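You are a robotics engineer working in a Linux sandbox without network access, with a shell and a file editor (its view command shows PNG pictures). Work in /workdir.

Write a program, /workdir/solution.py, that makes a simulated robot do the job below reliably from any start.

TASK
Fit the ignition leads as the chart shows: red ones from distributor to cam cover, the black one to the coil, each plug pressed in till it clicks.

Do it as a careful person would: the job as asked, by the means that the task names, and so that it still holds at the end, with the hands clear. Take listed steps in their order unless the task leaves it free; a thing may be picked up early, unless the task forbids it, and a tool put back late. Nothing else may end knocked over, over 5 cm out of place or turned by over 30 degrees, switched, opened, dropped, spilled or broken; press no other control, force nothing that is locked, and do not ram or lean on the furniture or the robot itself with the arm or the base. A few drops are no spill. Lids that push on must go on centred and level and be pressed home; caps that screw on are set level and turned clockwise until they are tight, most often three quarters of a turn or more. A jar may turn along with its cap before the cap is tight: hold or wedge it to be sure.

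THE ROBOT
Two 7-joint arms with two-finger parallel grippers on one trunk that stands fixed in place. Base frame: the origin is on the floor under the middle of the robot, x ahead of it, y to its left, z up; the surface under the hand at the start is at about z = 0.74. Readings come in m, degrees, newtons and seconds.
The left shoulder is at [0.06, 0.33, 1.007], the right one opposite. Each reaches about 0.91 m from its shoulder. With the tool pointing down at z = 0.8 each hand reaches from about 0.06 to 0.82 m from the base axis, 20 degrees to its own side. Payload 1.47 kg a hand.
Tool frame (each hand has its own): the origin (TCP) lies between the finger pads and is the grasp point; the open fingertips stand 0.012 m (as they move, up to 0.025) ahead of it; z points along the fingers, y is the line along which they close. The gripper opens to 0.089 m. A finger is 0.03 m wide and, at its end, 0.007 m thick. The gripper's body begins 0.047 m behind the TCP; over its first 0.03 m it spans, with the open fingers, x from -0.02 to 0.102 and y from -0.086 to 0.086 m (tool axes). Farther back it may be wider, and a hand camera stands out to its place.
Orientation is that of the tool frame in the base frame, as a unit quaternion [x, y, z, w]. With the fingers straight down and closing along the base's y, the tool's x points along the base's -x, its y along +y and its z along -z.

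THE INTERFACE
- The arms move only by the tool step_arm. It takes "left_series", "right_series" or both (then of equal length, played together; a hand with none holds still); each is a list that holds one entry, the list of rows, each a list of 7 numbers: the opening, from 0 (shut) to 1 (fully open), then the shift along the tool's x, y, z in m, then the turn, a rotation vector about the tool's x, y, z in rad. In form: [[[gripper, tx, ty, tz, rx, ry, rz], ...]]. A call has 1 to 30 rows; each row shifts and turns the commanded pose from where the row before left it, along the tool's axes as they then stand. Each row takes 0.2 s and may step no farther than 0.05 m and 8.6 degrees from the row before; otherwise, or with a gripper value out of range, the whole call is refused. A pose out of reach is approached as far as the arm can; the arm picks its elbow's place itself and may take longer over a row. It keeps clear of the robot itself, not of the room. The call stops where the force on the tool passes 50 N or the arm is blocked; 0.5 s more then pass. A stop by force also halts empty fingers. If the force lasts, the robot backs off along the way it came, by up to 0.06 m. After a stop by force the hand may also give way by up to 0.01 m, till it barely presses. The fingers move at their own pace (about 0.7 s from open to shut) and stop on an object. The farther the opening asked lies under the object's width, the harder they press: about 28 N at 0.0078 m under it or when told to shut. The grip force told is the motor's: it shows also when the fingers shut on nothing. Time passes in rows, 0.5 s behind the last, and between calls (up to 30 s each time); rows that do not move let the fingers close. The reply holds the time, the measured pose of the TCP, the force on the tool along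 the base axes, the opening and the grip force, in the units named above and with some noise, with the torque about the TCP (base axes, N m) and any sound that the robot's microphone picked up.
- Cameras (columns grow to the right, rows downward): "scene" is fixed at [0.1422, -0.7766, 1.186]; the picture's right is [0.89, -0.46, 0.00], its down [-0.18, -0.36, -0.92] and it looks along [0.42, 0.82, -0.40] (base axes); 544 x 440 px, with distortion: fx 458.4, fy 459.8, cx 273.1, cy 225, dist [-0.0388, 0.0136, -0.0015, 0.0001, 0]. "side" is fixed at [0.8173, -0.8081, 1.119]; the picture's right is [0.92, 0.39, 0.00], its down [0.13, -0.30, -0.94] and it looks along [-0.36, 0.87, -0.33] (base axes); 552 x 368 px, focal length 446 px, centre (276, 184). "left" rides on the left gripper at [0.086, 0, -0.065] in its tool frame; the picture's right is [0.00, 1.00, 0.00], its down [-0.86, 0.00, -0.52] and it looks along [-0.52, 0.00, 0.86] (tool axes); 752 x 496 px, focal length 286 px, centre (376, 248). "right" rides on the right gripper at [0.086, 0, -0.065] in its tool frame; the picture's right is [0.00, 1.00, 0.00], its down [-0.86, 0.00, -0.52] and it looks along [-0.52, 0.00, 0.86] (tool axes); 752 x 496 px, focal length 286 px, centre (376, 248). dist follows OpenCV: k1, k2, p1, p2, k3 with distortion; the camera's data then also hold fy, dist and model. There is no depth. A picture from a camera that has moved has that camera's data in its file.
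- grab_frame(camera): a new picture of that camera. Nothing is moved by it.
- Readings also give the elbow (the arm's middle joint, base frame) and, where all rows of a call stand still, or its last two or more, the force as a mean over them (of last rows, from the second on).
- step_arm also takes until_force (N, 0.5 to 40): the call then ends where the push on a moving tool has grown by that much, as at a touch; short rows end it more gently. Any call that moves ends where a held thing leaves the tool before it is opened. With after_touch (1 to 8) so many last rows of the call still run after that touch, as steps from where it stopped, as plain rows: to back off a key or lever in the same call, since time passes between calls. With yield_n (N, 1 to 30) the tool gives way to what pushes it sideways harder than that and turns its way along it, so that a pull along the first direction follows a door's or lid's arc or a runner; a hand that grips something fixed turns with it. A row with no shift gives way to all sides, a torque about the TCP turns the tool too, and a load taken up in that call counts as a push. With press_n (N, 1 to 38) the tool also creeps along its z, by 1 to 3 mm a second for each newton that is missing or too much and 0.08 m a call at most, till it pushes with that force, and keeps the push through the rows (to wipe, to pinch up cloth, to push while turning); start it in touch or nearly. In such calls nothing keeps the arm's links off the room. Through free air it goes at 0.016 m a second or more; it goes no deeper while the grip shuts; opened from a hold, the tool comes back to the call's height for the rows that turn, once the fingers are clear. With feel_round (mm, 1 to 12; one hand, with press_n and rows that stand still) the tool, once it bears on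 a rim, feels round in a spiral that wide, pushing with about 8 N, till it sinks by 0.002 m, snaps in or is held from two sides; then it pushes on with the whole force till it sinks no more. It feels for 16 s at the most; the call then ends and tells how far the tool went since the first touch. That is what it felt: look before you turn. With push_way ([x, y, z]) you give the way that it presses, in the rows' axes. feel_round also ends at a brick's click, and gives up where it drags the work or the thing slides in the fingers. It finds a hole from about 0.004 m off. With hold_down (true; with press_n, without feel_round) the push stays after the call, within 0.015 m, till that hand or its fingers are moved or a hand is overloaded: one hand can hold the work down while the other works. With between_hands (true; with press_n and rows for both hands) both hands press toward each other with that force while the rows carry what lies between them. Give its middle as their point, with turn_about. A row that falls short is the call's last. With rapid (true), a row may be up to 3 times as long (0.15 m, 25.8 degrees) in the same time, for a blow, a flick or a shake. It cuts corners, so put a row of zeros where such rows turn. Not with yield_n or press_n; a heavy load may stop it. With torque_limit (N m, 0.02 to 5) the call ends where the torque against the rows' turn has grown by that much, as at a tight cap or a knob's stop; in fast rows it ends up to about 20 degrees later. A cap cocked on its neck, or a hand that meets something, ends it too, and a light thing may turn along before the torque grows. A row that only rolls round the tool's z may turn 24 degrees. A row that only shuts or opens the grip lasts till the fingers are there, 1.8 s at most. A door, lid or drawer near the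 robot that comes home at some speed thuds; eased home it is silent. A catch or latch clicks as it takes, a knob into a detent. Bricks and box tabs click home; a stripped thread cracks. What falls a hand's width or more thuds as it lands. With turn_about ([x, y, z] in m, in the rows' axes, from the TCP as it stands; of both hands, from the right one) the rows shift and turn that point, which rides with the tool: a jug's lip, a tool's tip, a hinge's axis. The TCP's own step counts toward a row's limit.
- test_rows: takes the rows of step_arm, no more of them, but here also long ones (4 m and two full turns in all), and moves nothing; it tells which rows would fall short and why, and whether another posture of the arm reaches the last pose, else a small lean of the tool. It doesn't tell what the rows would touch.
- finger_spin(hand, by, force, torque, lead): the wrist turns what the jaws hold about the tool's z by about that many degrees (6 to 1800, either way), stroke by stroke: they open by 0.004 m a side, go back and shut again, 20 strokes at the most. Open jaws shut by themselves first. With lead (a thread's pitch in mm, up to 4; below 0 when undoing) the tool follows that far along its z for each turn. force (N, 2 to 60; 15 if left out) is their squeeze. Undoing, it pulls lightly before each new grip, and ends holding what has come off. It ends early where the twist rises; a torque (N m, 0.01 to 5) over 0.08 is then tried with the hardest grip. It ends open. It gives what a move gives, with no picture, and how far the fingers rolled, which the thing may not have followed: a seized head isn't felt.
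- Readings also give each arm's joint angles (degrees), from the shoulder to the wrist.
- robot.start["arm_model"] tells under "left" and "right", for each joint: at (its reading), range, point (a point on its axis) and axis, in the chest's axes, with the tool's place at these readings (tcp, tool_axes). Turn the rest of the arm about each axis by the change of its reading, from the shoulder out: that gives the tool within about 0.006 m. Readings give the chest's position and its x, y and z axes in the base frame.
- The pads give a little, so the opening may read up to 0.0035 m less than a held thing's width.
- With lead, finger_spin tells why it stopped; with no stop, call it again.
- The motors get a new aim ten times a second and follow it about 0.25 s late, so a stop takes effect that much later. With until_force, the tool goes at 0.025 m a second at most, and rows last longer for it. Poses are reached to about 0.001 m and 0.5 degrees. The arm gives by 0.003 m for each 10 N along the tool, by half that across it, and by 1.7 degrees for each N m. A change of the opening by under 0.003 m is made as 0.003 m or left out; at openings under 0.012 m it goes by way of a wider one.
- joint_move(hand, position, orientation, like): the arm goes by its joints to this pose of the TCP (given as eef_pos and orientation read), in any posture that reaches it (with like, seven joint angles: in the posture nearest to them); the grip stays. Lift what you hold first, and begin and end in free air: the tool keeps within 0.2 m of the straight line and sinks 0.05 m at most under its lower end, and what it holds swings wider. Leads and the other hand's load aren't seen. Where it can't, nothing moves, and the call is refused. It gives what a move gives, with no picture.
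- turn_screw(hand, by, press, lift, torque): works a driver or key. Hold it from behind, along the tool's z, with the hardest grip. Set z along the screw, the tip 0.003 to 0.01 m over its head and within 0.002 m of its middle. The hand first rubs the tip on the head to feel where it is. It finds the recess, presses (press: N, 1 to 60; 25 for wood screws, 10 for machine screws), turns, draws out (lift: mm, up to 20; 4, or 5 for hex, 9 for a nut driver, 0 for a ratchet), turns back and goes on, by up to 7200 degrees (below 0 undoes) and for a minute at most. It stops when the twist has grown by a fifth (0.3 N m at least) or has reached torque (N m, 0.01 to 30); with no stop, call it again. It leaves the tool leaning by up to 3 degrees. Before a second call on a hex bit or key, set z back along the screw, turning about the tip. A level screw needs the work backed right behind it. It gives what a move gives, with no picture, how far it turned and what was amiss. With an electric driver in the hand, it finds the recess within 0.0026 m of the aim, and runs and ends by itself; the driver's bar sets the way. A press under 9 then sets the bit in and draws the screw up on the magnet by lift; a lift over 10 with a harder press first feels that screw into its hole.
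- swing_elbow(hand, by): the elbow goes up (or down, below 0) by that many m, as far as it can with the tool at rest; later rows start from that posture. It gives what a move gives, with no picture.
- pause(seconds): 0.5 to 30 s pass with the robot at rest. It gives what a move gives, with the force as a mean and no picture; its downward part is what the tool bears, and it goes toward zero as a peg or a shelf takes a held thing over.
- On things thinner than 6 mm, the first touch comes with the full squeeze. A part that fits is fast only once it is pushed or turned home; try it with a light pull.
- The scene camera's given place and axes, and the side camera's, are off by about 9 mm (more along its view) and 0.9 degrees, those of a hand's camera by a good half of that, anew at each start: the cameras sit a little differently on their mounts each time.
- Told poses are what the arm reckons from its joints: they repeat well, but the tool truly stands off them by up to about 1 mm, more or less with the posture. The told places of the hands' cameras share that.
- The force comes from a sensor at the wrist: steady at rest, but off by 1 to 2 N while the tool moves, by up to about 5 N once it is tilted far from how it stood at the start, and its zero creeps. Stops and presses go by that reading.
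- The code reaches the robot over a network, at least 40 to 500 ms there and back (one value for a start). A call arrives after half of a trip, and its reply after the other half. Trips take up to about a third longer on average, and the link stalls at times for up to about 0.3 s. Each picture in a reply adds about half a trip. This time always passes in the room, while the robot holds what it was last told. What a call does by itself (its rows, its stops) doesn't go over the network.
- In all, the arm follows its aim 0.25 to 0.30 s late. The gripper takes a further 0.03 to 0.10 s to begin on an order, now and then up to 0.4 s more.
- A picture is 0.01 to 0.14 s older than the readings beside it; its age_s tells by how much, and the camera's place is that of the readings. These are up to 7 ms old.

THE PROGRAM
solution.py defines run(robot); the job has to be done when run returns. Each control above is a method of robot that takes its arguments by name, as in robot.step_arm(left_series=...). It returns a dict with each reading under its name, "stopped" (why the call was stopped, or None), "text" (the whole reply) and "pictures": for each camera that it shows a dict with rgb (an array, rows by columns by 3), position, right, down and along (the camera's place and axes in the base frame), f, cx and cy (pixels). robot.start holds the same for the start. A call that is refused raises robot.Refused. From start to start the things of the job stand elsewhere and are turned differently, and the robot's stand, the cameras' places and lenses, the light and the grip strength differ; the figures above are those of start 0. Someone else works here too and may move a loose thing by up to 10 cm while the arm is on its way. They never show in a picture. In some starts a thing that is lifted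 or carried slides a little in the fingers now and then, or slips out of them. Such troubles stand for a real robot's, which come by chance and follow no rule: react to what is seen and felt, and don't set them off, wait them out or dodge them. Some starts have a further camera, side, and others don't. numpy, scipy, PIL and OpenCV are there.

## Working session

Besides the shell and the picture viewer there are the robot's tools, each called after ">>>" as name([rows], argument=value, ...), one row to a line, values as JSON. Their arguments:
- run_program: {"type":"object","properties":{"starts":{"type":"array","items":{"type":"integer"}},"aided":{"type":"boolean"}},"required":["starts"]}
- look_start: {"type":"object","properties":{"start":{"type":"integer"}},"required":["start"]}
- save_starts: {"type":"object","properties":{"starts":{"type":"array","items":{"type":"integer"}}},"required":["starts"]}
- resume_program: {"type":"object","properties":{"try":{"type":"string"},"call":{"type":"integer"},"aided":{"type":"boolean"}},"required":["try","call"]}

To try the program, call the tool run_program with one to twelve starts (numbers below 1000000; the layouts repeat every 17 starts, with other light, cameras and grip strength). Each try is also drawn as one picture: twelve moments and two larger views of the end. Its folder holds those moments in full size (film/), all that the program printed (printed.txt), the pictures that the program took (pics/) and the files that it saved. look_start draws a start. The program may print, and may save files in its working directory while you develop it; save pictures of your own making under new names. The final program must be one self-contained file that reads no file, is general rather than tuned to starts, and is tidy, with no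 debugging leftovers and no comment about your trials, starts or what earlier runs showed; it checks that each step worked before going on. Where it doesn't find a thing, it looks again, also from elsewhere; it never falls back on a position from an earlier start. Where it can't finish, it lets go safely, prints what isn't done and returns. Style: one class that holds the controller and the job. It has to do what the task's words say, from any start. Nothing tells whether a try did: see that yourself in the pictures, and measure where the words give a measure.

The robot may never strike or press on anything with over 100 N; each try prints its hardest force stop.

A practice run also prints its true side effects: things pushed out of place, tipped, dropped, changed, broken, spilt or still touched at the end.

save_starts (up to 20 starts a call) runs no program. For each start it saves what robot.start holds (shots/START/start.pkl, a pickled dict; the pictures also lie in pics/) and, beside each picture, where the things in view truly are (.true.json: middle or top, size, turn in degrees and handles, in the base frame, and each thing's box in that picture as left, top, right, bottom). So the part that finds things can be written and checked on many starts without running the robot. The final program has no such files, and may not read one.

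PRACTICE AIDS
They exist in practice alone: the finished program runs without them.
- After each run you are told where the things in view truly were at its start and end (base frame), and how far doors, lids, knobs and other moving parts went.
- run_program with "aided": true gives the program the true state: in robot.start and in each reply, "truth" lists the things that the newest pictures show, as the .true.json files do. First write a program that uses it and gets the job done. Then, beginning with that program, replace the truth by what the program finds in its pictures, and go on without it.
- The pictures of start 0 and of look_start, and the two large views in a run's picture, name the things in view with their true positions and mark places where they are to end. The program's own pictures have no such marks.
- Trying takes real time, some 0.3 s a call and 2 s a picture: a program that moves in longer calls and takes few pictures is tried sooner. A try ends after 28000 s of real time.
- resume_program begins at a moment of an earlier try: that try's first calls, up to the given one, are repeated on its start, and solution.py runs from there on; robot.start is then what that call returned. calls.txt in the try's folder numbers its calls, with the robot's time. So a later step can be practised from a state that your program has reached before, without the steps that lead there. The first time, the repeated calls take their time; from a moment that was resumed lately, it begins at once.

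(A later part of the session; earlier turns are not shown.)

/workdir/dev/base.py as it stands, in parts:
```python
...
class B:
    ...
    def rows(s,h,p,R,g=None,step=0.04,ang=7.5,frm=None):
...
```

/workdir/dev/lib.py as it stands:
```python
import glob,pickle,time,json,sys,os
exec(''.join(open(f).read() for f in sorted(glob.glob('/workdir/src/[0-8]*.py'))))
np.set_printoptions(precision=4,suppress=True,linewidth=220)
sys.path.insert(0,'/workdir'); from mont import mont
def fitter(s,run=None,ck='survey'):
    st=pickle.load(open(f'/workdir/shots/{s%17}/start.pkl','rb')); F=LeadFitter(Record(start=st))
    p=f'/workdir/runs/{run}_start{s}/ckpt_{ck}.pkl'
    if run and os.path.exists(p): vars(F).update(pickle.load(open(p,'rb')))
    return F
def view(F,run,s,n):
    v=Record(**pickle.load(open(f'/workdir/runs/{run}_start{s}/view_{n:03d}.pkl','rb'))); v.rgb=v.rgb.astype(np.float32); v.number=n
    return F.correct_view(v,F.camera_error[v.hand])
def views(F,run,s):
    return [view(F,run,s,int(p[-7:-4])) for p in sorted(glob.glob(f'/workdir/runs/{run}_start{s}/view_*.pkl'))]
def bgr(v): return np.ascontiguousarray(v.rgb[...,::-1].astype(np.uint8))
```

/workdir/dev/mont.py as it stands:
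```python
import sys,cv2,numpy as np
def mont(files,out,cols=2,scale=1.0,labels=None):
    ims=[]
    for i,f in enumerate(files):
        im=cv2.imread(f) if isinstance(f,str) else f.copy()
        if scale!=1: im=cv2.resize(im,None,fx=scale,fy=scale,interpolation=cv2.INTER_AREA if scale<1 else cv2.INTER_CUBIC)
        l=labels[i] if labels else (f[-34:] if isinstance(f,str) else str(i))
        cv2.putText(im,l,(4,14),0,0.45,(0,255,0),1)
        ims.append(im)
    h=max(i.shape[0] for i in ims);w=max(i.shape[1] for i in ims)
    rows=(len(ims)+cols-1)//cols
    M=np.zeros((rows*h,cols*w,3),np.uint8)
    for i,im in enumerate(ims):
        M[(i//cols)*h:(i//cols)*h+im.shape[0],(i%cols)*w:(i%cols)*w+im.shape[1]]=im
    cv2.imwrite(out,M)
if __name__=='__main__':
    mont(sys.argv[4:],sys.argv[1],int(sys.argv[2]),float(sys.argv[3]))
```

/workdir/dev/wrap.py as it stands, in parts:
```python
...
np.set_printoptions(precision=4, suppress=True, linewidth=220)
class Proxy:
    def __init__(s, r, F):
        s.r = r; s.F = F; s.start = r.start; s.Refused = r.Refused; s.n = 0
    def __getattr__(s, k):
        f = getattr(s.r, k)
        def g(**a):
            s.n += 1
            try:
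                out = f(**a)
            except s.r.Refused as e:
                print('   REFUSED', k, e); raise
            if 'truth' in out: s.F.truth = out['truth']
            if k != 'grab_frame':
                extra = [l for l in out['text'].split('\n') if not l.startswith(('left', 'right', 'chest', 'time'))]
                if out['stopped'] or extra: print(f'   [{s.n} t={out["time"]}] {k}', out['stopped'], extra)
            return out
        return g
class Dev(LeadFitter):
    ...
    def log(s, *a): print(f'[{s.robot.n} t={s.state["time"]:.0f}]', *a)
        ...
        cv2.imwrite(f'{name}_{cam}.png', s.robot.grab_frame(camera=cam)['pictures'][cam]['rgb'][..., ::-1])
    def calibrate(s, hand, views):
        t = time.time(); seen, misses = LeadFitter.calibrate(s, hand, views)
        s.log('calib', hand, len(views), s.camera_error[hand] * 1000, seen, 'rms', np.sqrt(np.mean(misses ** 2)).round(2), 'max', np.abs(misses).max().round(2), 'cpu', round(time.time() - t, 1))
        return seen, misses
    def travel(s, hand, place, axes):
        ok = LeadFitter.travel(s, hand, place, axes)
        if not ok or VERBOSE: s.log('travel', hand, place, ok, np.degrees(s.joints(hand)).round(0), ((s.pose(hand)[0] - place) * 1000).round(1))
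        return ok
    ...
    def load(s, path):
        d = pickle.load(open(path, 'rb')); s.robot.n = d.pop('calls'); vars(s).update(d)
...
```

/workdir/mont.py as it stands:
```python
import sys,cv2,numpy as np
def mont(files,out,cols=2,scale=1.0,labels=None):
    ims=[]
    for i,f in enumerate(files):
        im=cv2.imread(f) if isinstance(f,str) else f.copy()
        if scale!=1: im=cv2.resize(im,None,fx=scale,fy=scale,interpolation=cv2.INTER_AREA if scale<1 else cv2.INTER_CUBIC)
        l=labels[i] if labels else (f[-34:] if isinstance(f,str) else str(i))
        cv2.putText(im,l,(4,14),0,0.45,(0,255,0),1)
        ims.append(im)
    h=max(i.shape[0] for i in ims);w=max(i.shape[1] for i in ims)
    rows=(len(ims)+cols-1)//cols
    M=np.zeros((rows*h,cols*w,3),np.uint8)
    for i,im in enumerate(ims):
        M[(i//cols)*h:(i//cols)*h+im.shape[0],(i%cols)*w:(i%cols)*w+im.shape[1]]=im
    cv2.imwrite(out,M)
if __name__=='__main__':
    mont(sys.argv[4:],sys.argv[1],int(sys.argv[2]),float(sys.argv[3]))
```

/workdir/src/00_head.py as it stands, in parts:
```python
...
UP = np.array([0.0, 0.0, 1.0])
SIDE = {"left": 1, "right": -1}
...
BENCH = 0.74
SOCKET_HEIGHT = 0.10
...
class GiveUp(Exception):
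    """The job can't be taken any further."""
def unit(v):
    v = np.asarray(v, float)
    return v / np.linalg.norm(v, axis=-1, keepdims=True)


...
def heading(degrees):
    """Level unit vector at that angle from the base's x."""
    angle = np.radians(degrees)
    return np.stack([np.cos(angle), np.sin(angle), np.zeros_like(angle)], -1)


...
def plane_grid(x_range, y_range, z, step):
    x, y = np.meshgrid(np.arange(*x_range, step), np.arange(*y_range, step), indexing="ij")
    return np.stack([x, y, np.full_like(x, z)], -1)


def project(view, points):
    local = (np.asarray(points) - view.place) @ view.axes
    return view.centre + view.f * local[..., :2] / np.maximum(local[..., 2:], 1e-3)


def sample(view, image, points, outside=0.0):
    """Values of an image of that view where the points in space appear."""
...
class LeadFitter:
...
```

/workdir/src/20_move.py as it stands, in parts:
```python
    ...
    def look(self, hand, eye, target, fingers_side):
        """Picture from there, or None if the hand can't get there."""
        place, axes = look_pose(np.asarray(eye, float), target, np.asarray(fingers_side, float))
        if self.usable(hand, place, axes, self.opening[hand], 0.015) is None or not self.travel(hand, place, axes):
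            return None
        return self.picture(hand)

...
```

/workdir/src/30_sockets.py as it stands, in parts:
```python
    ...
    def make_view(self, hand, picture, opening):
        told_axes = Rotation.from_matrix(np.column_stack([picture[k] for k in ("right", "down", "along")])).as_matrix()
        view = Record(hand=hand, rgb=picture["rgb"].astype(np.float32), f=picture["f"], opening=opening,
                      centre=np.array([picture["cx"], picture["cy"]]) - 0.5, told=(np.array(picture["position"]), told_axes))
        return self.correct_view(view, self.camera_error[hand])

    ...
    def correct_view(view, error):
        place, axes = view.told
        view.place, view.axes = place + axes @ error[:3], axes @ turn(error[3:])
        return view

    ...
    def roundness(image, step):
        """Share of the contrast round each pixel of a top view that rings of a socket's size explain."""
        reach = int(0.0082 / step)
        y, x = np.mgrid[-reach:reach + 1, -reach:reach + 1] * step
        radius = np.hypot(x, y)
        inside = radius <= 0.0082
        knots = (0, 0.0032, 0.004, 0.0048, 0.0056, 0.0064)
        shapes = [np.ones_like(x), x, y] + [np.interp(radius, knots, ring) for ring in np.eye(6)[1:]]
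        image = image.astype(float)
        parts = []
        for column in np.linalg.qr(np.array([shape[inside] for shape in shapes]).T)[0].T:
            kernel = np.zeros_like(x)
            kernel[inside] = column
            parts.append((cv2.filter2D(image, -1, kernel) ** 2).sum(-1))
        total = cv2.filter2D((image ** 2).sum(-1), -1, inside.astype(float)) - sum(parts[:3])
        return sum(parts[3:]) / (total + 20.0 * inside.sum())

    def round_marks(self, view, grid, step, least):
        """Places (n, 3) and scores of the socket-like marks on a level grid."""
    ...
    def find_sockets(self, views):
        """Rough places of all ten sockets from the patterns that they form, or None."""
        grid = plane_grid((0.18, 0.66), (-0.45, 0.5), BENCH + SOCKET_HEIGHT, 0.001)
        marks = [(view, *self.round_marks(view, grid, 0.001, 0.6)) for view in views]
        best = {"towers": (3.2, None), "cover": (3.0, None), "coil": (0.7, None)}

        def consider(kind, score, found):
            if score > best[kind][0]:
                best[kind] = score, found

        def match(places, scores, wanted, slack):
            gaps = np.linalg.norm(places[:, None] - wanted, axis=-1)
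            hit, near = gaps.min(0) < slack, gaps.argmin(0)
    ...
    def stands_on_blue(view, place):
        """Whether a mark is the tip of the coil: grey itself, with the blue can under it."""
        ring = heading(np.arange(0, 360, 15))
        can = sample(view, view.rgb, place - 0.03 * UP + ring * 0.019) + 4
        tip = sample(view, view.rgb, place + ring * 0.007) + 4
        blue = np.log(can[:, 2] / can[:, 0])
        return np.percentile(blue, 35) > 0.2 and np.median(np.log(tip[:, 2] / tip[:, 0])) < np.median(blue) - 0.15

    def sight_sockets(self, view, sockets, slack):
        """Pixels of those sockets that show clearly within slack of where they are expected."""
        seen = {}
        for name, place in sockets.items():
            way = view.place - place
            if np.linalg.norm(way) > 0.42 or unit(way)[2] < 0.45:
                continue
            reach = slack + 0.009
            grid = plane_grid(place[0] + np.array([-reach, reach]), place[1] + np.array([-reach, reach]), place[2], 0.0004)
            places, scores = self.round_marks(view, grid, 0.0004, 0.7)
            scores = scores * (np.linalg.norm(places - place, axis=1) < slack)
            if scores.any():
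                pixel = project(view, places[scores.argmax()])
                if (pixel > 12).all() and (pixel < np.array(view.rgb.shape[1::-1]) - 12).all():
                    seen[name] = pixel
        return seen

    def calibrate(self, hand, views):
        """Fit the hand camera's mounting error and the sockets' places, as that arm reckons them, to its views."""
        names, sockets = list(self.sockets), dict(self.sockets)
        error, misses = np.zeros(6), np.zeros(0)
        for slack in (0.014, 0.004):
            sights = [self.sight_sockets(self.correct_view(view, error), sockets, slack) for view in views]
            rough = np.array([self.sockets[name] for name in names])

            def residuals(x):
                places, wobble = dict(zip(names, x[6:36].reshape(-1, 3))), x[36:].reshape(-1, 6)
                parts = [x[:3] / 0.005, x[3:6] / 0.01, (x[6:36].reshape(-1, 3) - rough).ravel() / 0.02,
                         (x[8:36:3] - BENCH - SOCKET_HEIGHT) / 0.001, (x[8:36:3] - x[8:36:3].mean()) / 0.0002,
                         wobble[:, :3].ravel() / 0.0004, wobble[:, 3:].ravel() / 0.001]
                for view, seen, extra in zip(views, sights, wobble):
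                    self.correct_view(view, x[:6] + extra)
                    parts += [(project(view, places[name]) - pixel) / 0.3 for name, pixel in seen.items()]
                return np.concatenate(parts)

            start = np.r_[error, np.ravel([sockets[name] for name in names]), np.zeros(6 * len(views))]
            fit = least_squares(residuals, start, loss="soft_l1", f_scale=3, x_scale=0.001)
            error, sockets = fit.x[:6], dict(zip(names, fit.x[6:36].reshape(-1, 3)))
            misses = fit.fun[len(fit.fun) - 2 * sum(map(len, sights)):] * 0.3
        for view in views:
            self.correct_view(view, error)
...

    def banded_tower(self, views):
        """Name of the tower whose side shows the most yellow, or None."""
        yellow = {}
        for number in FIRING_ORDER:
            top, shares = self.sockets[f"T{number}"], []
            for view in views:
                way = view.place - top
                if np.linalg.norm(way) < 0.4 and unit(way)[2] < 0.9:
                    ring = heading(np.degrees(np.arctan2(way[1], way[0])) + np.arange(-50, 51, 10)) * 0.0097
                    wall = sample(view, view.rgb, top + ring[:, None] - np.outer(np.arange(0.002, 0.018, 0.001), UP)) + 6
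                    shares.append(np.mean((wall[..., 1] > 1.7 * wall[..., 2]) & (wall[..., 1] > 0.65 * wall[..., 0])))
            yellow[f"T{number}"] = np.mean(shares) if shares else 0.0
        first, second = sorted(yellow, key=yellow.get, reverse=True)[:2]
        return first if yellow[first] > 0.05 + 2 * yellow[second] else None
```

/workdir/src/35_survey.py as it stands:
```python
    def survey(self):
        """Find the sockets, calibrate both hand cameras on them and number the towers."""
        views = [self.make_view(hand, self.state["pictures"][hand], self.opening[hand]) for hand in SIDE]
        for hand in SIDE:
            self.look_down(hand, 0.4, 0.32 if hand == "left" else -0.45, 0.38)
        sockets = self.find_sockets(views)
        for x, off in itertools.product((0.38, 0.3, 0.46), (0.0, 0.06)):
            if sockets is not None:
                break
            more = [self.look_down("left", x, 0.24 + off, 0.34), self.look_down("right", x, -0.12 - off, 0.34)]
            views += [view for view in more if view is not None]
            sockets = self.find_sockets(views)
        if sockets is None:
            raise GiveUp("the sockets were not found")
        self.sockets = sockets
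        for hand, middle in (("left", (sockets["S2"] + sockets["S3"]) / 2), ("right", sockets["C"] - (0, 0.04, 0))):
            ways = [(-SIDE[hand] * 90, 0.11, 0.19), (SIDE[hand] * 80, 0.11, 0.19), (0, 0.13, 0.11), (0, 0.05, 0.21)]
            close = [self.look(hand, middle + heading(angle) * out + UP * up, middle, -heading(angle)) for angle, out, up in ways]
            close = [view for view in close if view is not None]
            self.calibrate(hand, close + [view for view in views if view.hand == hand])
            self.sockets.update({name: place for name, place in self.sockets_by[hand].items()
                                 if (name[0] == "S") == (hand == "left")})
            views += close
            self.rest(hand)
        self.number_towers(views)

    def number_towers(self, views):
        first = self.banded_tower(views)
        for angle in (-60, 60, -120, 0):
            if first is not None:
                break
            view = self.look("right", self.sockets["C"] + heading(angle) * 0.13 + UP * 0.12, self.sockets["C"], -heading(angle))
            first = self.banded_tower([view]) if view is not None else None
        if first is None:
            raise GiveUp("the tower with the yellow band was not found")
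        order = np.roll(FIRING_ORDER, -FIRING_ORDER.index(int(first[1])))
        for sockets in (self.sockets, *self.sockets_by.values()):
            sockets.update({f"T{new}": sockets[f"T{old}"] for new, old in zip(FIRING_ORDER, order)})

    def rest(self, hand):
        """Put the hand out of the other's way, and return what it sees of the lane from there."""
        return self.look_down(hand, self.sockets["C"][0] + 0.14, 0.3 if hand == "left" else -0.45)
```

```bash
cd /workdir; python3 - <<'E'
p='/workdir/src/30_sockets.py'; s=open(p).read()
a=s.index('    def sight_sockets'); b=s.index('    def banded_tower')
new='''    def sight_sockets(self, view, sockets, slack):
        """Pixels of the sockets that show clearly; each part's pattern may lie up to slack off its expected place."""
        seen, size = {}, np.array(view.rgb.shape[1::-1])
        for part in (("coil",), ("C", "T1", "T2", "T3", "T4"), ("S1", "S2", "S3", "S4")):
            wanted = np.array([sockets[name] for name in part])
            low, high = wanted.min(0) - slack - 0.009, wanted.max(0) + slack + 0.009
            grid = plane_grid((low[0], high[0]), (low[1], high[1]), wanted[:, 2].mean(), 0.0005)
            places, scores = self.round_marks(view, grid, 0.0005, 0.72)
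            ways, pixels = view.place - places, project(view, places)
            good = (np.linalg.norm(ways, axis=1) < 0.42) & (ways[:, 2] > 0.45 * np.linalg.norm(ways, axis=1))
            good &= (pixels > 12).all(1) & (pixels < size - 12).all(1)
            if len(part) == 1:
                good &= np.array([self.stands_on_blue(view, place) for place in places], bool)
            offsets, scores, pixels = places[good, None] - wanted, scores[good], pixels[good]
            best, sighted = 0.0, {}
            for i, j in np.argwhere(np.linalg.norm(offsets, axis=-1) < slack):
                gaps = np.linalg.norm(offsets - offsets[i, j], axis=-1)
                hit = gaps.min(0) < np.minimum(0.002 + 0.1 * np.linalg.norm(wanted - wanted[j], axis=1), slack)
                total = scores[gaps.argmin(0)] @ hit
                if total > best and hit.sum() >= len(part) // 2:
                    best, sighted = total, {name: pixels[k] for name, k, ok in zip(part, gaps.argmin(0), hit) if ok}
            seen.update(sighted)
        return seen

    def calibrate(self, hand, views):
        """Fit the hand camera's mounting error and the sockets' places, as that arm reckons them, to its views.

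        Returns the names of the sockets that at least two views agree on.
        """
        names, sockets = list(self.sockets), dict(self.sockets)
        rough, error = np.array([self.sockets[name] for name in names]), np.zeros(6)
        for slack in (0.035, 0.012, 0.003):
            sights = [self.sight_sockets(self.correct_view(view, error), sockets, slack) for view in views]

            def residuals(x):
                places, wobble = dict(zip(names, x[6:36].reshape(-1, 3))), x[36:].reshape(-1, 6)
                parts = [x[:3] / 0.005, x[3:6] / 0.01, (x[6:36].reshape(-1, 3) - rough).ravel() / 0.02,
                         (x[8:36:3] - BENCH - SOCKET_HEIGHT) / 0.001, (x[8:36:3] - x[8:36:3].mean()) / 0.0002,
                         wobble[:, :3].ravel() / 0.0004, wobble[:, 3:].ravel() / 0.001]
                for view, seen, extra in zip(views, sights, wobble):
                    self.correct_view(view, x[:6] + extra)
                    parts += [(project(view, places[name]) - pixel) / 0.3 for name, pixel in seen.items()]
                return np.concatenate(parts)

            start = np.r_[error, np.ravel([sockets[name] for name in names]), np.zeros(6 * len(views))]
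            fit = least_squares(residuals, start, loss="soft_l1", f_scale=3, x_scale=0.001, max_nfev=40)
            error, sockets = fit.x[:6], dict(zip(names, fit.x[6:36].reshape(-1, 3)))
        for view in views:
            self.correct_view(view, error)
        self.camera_error[hand], self.sockets_by[hand] = error, sockets
        return {name for name in names if sum(name in seen for seen in sights) >= 2}

'''
s=s[:a]+new+s[b:]
s=s.replace("        image = image.astype(float)\n","        image = cv2.GaussianBlur(image.astype(float), (0, 0), 0.0007 / step)\n")
s=s.replace('''best = {"towers": (3.2, None), "cover": (3.0, None), "coil": (0.7, None)}''','''best = {"towers": (3.3, None), "cover": (3.0, None), "coil": (0.7, None)}''')
open(p,'w').write(s)
p='/workdir/src/35_survey.py'; s=open(p).read()
a=s.index('        for hand, middle in'); b=s.index('    def number_towers')
s=s[:a]+'''        for hand in SIDE:
            views += self.measure_sockets(hand, [view for view in views if view.hand == hand])
            self.rest(hand)
        self.number_towers(views)

    def measure_sockets(self, hand, earlier):
        """Look at the sockets that this hand is to fill from several sides, till all are measured; returns the views."""
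        own = {name for name in self.sockets if (name[0] == "S") == (hand == "left")}
        middle = np.mean([self.sockets[name] for name in own], axis=0) - (0, 0.02 * (hand == "right"), 0)
        close, side = [], SIDE[hand]
        for ways in ([(-90 * side, 0.11, 0.19), (80 * side, 0.11, 0.19), (0, 0.13, 0.11), (0, 0.08, 0.19)],
                     [(-45 * side, 0.12, 0.16), (45 * side, 0.12, 0.16), (0, 0.12, 0.24)]):
            more = [self.look(hand, middle + heading(angle) * out + UP * up, middle, -heading(angle)) for angle, out, up in ways]
            close += [view for view in more if view is not None]
            if len(close) >= 3 and own <= self.calibrate(hand, close + earlier[:1]):
                self.sockets.update({name: self.sockets_by[hand][name] for name in own})
                return close
        raise GiveUp("the sockets could not be measured")

'''+s[b:]
s=s.replace("for x, off in itertools.product((0.38, 0.3, 0.46), (0.0, 0.06)):","for off, x in itertools.product((0.0, 0.06), (0.4, 0.48)):")
open(p,'w').write(s)
p='/workdir/dev/wrap.py'; s=open(p).read()
a=s.index("    def calibrate"); b=s.index("    def travel")
s=s[:a]+'''    def calibrate(s, hand, views):
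        t = time.time(); seen = LeadFitter.calibrate(s, hand, views)
        s.log('calib', hand, len(views), s.camera_error[hand] * 1000, sorted(seen), 'cpu', round(time.time() - t, 1))
        return seen
'''+s[b:]
s=s.replace("class Proxy:","_log = []\ndef print(*a):\n    if not _log: _log.append(open('log.txt', 'w', buffering=1))\n    _log[0].write(' '.join(map(str, a)) + '\\n')\nclass Proxy:")
open(p,'w').write(s)
E
cat > dev/t3.py <<'E'
exec(open('dev/lib.py').read())
ROWS={}
for s in range(17):
    F=fitter(s); st=F.state; t=time.time()
    V=[F.make_view(h,st['pictures'][h],.089) for h in SIDE]
    S=F.find_sockets(V)
    if S is None: print(s,None); continue
    F.sockets=S; b=F.banded_tower(V); ROWS[s]=S
    print(s,S['C'],(S['coil']-S['C'])[:2],(S['S1']-S['C'])[:2],(S['S4']-S['C'])[:2],b,b and (S[b]-S['C'])[:2],round(time.time()-t,1))
    if s in (13,5,8):
      W=views(F,'010',s)
      for h in SIDE:
        w=[v for v in W if v.hand==h and abs(v.axes[2,2])<0.99]+[v for v in V if v.hand==h]; t=time.time()
        seen=F.calibrate(h,w); print('   ',h,len(w),F.camera_error[h]*1000,sorted(seen),round(time.time()-t,1),F.sockets_by[h]['C'],F.sockets_by[h]['S1'])
pickle.dump(ROWS,open('dev/rows.pkl','wb'))
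E
python3 dev/t3.py
```

```text
0 [ 0.4216 -0.1026  0.84  ] [-0.0004 -0.1446] [-0.0006  0.3943] [0.0004 0.1547] None None 0.9
1 [ 0.3738 -0.0983  0.84  ] [-0.0007 -0.1426] [-0.0012  0.3834] [-0.      0.1377] None None 0.9
2 [ 0.4682 -0.0511  0.84  ] [ 0.0125 -0.1319] [0.0035 0.3948] [0.0062 0.1551] None None 0.9
3 [ 0.4213 -0.1038  0.84  ] [ 0.0013 -0.1412] [0.0075 0.3911] [0.0078 0.1541] T3 [-0.0215  0.0218] 0.9
4 [ 0.4159 -0.1047  0.84  ] [ 0.0018 -0.1419] [0.0163 0.3839] [0.0174 0.15  ] None None 1.1
5 [ 0.4712 -0.1019  0.84  ] [ 0.0025 -0.1398] [0.0041 0.395 ] [0.0038 0.145 ] T1 [-0.0222  0.0214] 0.9
    left 5 [-1.1214  2.9366 14.0979  1.9797  1.6671 -1.4681] ['S1', 'S2', 'S3', 'S4'] 3.5 [ 0.4712 -0.1019  0.8401] [0.4788 0.2899 0.84  ]
    right 5 [-3.7401 -0.6587 -1.5705  7.0709 -0.492   8.7124] ['C', 'T1', 'T2', 'T3', 'T4', 'coil'] 3.6 [ 0.469  -0.1054  0.84  ] [0.4753 0.293  0.84  ]
6 [ 0.4761 -0.1075  0.84  ] [ 0.0019 -0.1376] [0.0027 0.3934] [-0.0011  0.1544] T3 [-0.0215  0.0211] 0.9
7 [ 0.4186 -0.0993  0.84  ] [ 0.0005 -0.1424] [0.0064 0.4052] [0.0075 0.1581] None None 0.8
8 [ 0.316  -0.1029  0.84  ] [-0.0007 -0.1428] [0.016  0.3859] [0.0161 0.1547] T2 [-0.022   0.0225] 0.8
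    left 4 [  2.7093   0.518  -10.4081  -3.668    1.349    1.695 ] ['S1', 'S2', 'S3', 'S4'] 2.3 [ 0.316  -0.1029  0.84  ] [0.3276 0.29   0.8399]
    right 5 [-3.9751  1.9758  7.5417  0.4822  4.4483  4.8569] ['C', 'T1', 'T2', 'T3', 'T4', 'coil'] 3.8 [ 0.321  -0.1055  0.8401] [0.332  0.283  0.8401]
9 [ 0.471  -0.0529  0.84  ] [-0.0006 -0.136 ] [0.0081 0.3873] [0.0089 0.1541] T3 [-0.0212  0.0217] 0.8
10 [ 0.3227 -0.011   0.84  ] [-0.0004 -0.1378] [-0.0033  0.4025] [-0.0009  0.1563] T3 [-0.0215  0.0216] 0.8
11 [ 0.4248 -0.1069  0.84  ] [ 0.0009 -0.142 ] [0.0075 0.3995] [0.0063 0.1584] T1 [-0.0223  0.0221] 0.8
12 [ 0.4207 -0.1018  0.84  ] [-0.0006 -0.1448] [0.0052 0.3909] [0.007  0.1511] T3 [-0.0226  0.0228] 0.8
13 [ 0.364  -0.0511  0.84  ] [-0.0008 -0.1477] [0.0059 0.3867] [0.009  0.1419] T3 [-0.0229  0.0232] 0.8
    left 5 [ 6.5918  1.5169  8.7102 -7.677  -4.8272  7.1533] ['S1', 'S2', 'S3', 'S4', 'T3', 'T4'] 2.8 [ 0.364  -0.0511  0.84  ] [0.378  0.3399 0.84  ]
    right 5 [ 2.4349 -0.2871 15.2733  1.9733 -3.0876 -1.0173] ['C', 'T1', 'T2', 'T3', 'T4', 'coil'] 2.8 [ 0.3703 -0.0556  0.8401] [0.3698 0.3356 0.8401]
14 [ 0.3139 -0.1013  0.84  ] [ 0.0079 -0.1395] [0.0082 0.3959] [0.008  0.1545] T3 [-0.0219  0.0216] 0.8
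15 [ 0.4123 -0.0554  0.84  ] [-0.0021 -0.1392] [0.0132 0.3933] [0.0099 0.1539] T1 [-0.0214  0.022 ] 0.8
16 [ 0.4698 -0.1054  0.84  ] [-0.0005 -0.1402] [0.0005 0.3894] [0.0003 0.1567] T3 [-0.0219  0.022 ] 0.8
```

```bash
cd /workdir; python3 - <<'E'
exec(open('dev/lib.py').read())
ims=[];L=[]
for s in [0,2,3,5,6,8,9,10,13,14,16]:
    F=fitter(s,'010'); v=[v for v in views(F,'010',s) if v.tag=='lane'][0]; ims.append(bgr(v)[:350,:640]); L.append(str(s))
mont(ims,'v/m1.png',3,0.9,L)
E
```

```text
(no output)
```

View /workdir/v/m1.png

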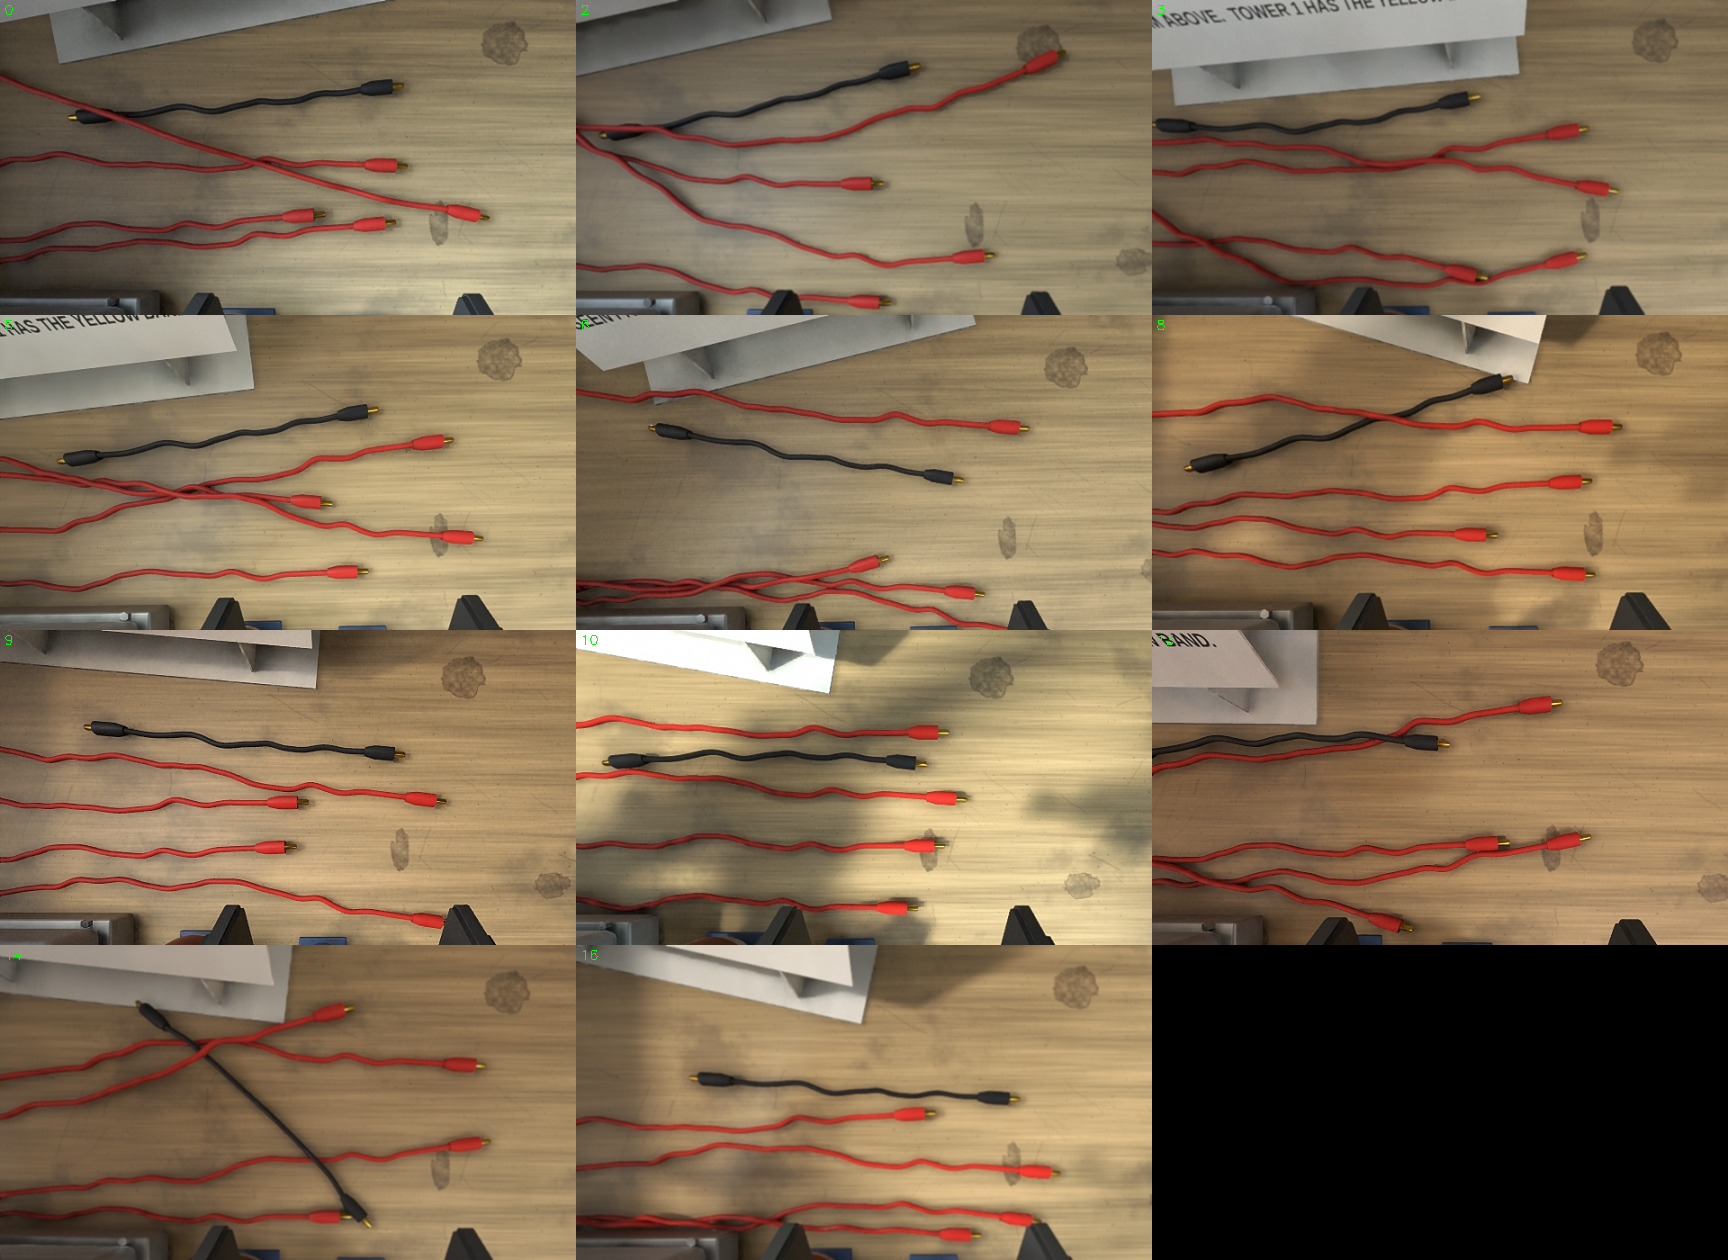

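```bash
cd /workdir; ls runs/00[2-9]_start0/*.png | grep -v film | tr '\n' ' '; python3 - <<'E'
import cv2,glob
from mont import mont
fs=sorted(glob.glob('runs/00[4-5]_start0/snap*.png'))[:6]
mont(fs,'v/m1.png',3,0.8)
E
```

```text
runs/002_start0/snap_1.png runs/002_start0/snap_2.png runs/002_start0/snap_3.png runs/002_start0/snap_4.png runs/002_start0/snap_5.png runs/002_start0/snap_6.png runs/002_start0/snap_7.png runs/002_start0/snap_8.png runs/003_start0/snap_1.png runs/003_start0/snap_10.png runs/003_start0/snap_11.png runs/003_start0/snap_2.png runs/003_start0/snap_3.png runs/003_start0/snap_4.png runs/003_start0/snap_5.png runs/003_start0/snap_6.png runs/003_start0/snap_7.png runs/003_start0/snap_8.png runs/003_start0/snap_9.png runs/004_start0/snap_1.png runs/004_start0/snap_10.png runs/004_start0/snap_11.png runs/004_start0/snap_2.png runs/004_start0/snap_3.png runs/004_start0/snap_4.png runs/004_start0/snap_5.png runs/004_start0/snap_6.png runs/004_start0/snap_7.png runs/004_start0/snap_8.png runs/004_start0/snap_9.png runs/005_start0/snap_1.png runs/005_start0/snap_2.png runs/005_start0/snap_3.png runs/005_start0/snap_4.png runs/005_start0/snap_5.png runs/005_start0/snap_6.png runs/005_start0/snap_7.png runs/006_start0/snap_1.png runs/006_start0/snap_2.png runs/006_start0/snap_3.png runs/008_start0/snap_diag.png runs/008_start0/snap_front.png runs/008_start0/snap_front0.png runs/008_start0/snap_front16.png runs/008_start0/snap_front45.png runs/008_start0/snap_side.png runs/008_start0/snap_table.png runs/008_start0/snap_trunk1.png runs/008_start0/snap_trunk2.png runs/008_start0/snap_wall1.png runs/009_start0/snap_1.png 
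```

View /workdir/v/m1.png

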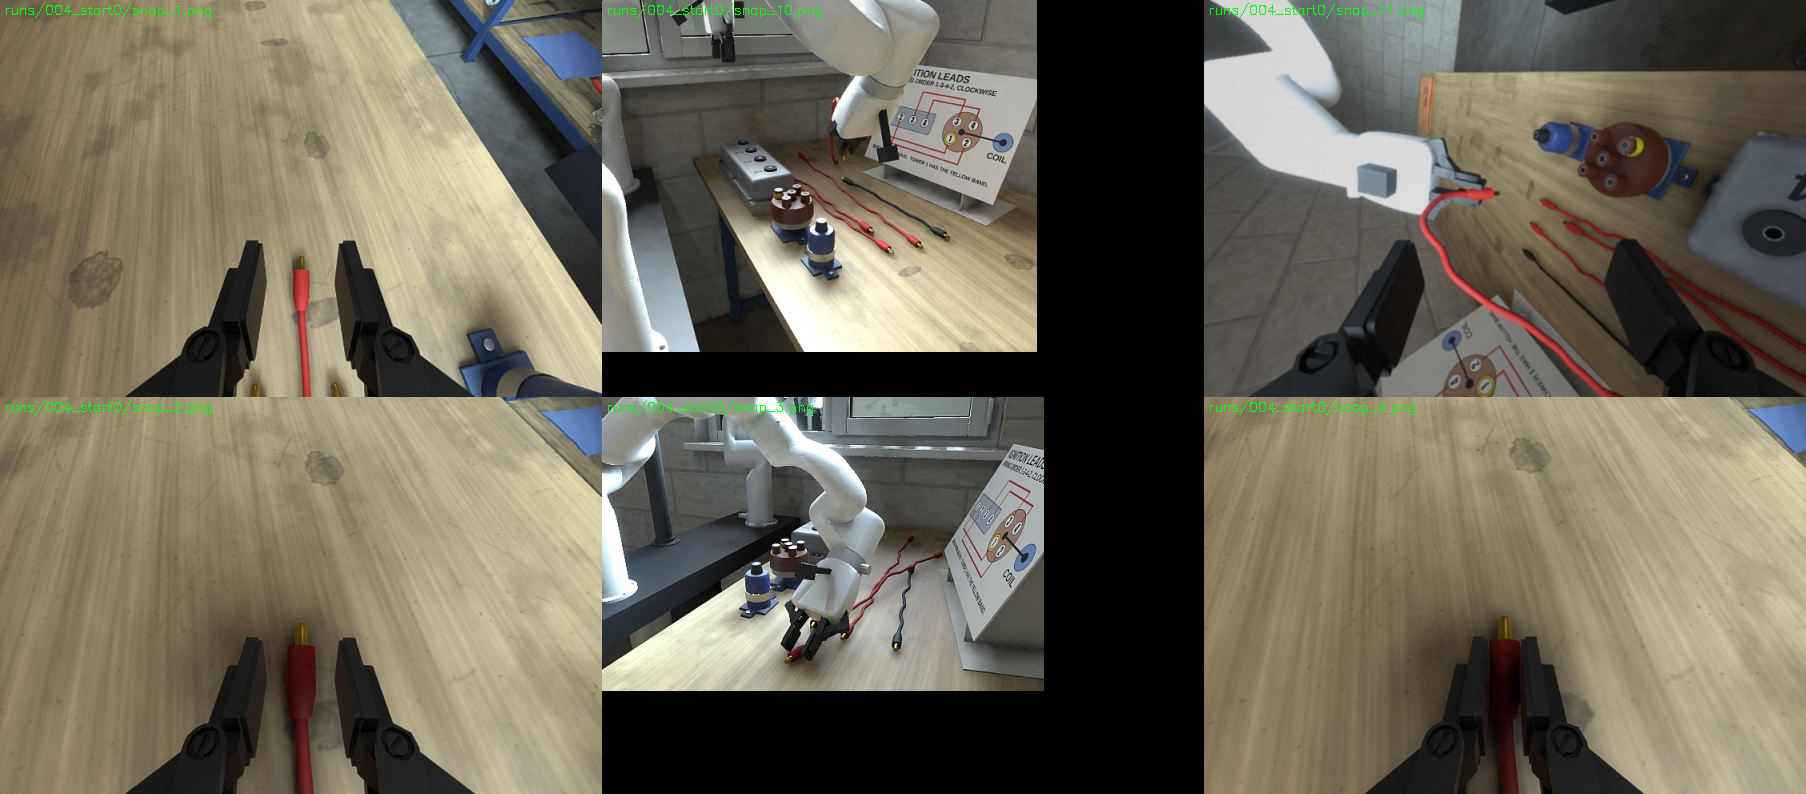

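```bash
cd /workdir; cat >> dev/lib.py <<'E'
def true_plugs(things):
    out=[]
    leads=[t for t in things if 'lead' in t['name']]
    ends=[np.array(c) for l in leads for c in l['corners']]
    for t in things:
        if 'plug' in t['name']:
            c=np.array(t['centre']); e=min(ends,key=lambda e:np.linalg.norm(e-c)) if ends else c+1
            a=unit(c-e) if np.linalg.norm(c-e)<0.035 else None
            out.append(Record(colour=t['name'].split()[0],centre=c,axis=a,shoulder=None if a is None else c+a*0.011,raw=t))
    return out
def start_truth(s):
    th=[]
    for f in glob.glob(f'/workdir/shots/{s%17}/pics/*.true.json'):
        for t in json.load(open(f))['things']:
            if not any(t['name']==u['name'] and t['centre']==u['centre'] for u in th): th.append(t)
    return th
E
cat > dev/t6.py <<'E'
exec(open('dev/lib.py').read())
for s in [0,2,3,5,6,8,9,10,13,14,16]:
    F=fitter(s,'010'); P=true_plugs(start_truth(s))
    for v in [v for v in views(F,'010',s) if v.tag=='lane'][::2]:
        r,g,b=cv2.GaussianBlur(v.rgb,(0,0),0.7).transpose(2,0,1)+6
        im=np.dstack([(r-g)/(r+g),(g-b)/(g+b),r/cv2.morphologyEx(r,cv2.MORPH_CLOSE,np.ones((25,25)))])
        x=F.sockets['C'][0]; w=sample(v,im,plane_grid((x+.08,x+.27),(-.6,.45),.74,.005),np.nan).reshape(-1,3); w=w[~np.isnan(w[:,0])]
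        o=f'{s:2d} {v.hand[0]} wood red {np.percentile(w[:,0],[10,50,80]).round(2)} yel {np.percentile(w[:,1],[10,50,90,99]).round(2)}'
        R=[];B=[];Y=[]
        for p in P:
            if p.axis is None: continue
            q=project(v,p.centre)
            if not(30<q[0]<720 and 20<q[1]<310): continue
            bo=sample(v,im,p.shoulder-np.outer(np.linspace(.004,.025,8),p.axis)); pi=sample(v,im,p.shoulder+np.outer(np.linspace(.004,.011,6),p.axis))
            (R if p.colour=='red' else B).append(np.median(bo,0)); Y.append(np.median(pi,0))
        R,B,Y=map(np.array,(R,B,Y))
        print(o,'| red',R[:,0].min().round(2) if len(R) else '','| black',B.max(0).round(2) if len(B) else '','| pin red',Y[:,0].max().round(2),'yel',np.sort(Y[:,1]).round(2)[[0,-1]])
E
python3 dev/t6.py
```

```text
 0 r wood red [0.03 0.04 0.05] yel [0.06 0.1  0.12 0.12] | red 0.47 | black [ 0.01 -0.03  0.45] | pin red 0.17 yel [0.25 0.58]
 0 l wood red [0.06 0.08 0.11] yel [0.1  0.13 0.17 0.19] | red 0.51 | black [-0.01 -0.03  0.32] | pin red 0.18 yel [0.36 0.49]
 2 r wood red [0.03 0.04 0.05] yel [0.05 0.1  0.12 0.13] | red 0.51 | black [ 0.37 -0.01  0.7 ] | pin red 0.25 yel [0.18 0.48]
 2 l wood red [0.05 0.06 0.08] yel [0.1  0.14 0.15 0.16] | red 0.47 | black [0.27 0.02 0.41] | pin red 0.55 yel [0.06 0.48]
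 3 r wood red [0.05 0.07 0.08] yel [0.09 0.12 0.13 0.14] | red 0.52 | black [-0.01 -0.02  0.37] | pin red 0.1 yel [0.23 0.39]
 3 l wood red [0.06 0.08 0.09] yel [0.07 0.12 0.13 0.16] | red 0.51 | black [-0.01 -0.04  0.37] | pin red 0.17 yel [0.11 0.5 ]
 5 r wood red [0.05 0.06 0.07] yel [0.09 0.13 0.15 0.15] | red 0.5 | black [-0.01  0.02  0.57] | pin red 0.16 yel [0.2  0.57]
 5 l wood red [0.07 0.08 0.1 ] yel [0.1  0.15 0.16 0.19] | red 0.53 | black [ 0.01 -0.01  0.42] | pin red 0.2 yel [0.35 0.52]
 6 r wood red [0.05 0.06 0.06] yel [0.09 0.13 0.14 0.15] | red 0.5 | black [-0.    0.    0.49] | pin red 0.13 yel [0.19 0.57]
 6 l wood red [0.04 0.06 0.06] yel [0.11 0.14 0.15 0.17] | red 0.48 | black [-0.02 -0.01  0.4 ] | pin red 0.35 yel [0.25 0.46]
 8 r wood red [0.1  0.11 0.11] yel [0.14 0.18 0.19 0.2 ] | red 0.56 | black [0.04 0.05 0.31] | pin red 0.24 yel [0.31 0.53]
 8 l wood red [0.07 0.09 0.1 ] yel [0.13 0.17 0.18 0.2 ] | red 0.52 | black [0.   0.01 0.34] | pin red 0.18 yel [0.36 0.55]
 9 r wood red [0.07 0.08 0.09] yel [0.09 0.14 0.16 0.17] | red 0.57 | black [0.03 0.01 0.31] | pin red 0.21 yel [0.3  0.54]
 9 l wood red [0.08 0.09 0.11] yel [0.1  0.14 0.16 0.18] | red 0.46 | black [ 0.02 -0.01  0.32] | pin red 0.5 yel [0.17 0.45]
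10 r wood red [0.04 0.05 0.06] yel [0.1  0.14 0.15 0.16] | red 0.55 | black [-0.01 -0.    0.33] | pin red 0.14 yel [0.2  0.62]
10 l wood red [0.06 0.07 0.09] yel [0.13 0.16 0.18 0.2 ] | red 0.54 | black [0.   0.01 0.3 ] | pin red 0.16 yel [0.43 0.57]
13 r wood red [0.1  0.11 0.13] yel [0.13 0.16 0.17 0.19] | red 0.55 | black [0.05 0.02 0.4 ] | pin red 0.16 yel [0.24 0.43]
13 l wood red [0.09 0.1  0.13] yel [0.1  0.14 0.17 0.19] | red 0.55 | black [ 0.02 -0.    0.43] | pin red 0.35 yel [0.15 0.47]
14 r wood red [0.08 0.1  0.11] yel [0.13 0.15 0.16 0.17] | red 0.54 | black [0.03 0.01 0.4 ] | pin red 0.16 yel [0.19 0.4 ]
14 l wood red [0.1  0.11 0.11] yel [0.14 0.16 0.17 0.19] | red 0.56 | black [0.03 0.   0.41] | pin red 0.22 yel [0.46 0.55]
16 r wood red [0.07 0.08 0.09] yel [0.11 0.15 0.16 0.17] | red 0.58 | black [0.02 0.01 0.39] | pin red 0.19 yel [0.33 0.5 ]
16 l wood red [0.09 0.1  0.1 ] yel [0.12 0.15 0.16 0.18] | red 0.53 | black [ 0.02 -0.01  0.34] | pin red 0.17 yel [0.38 0.52]
```

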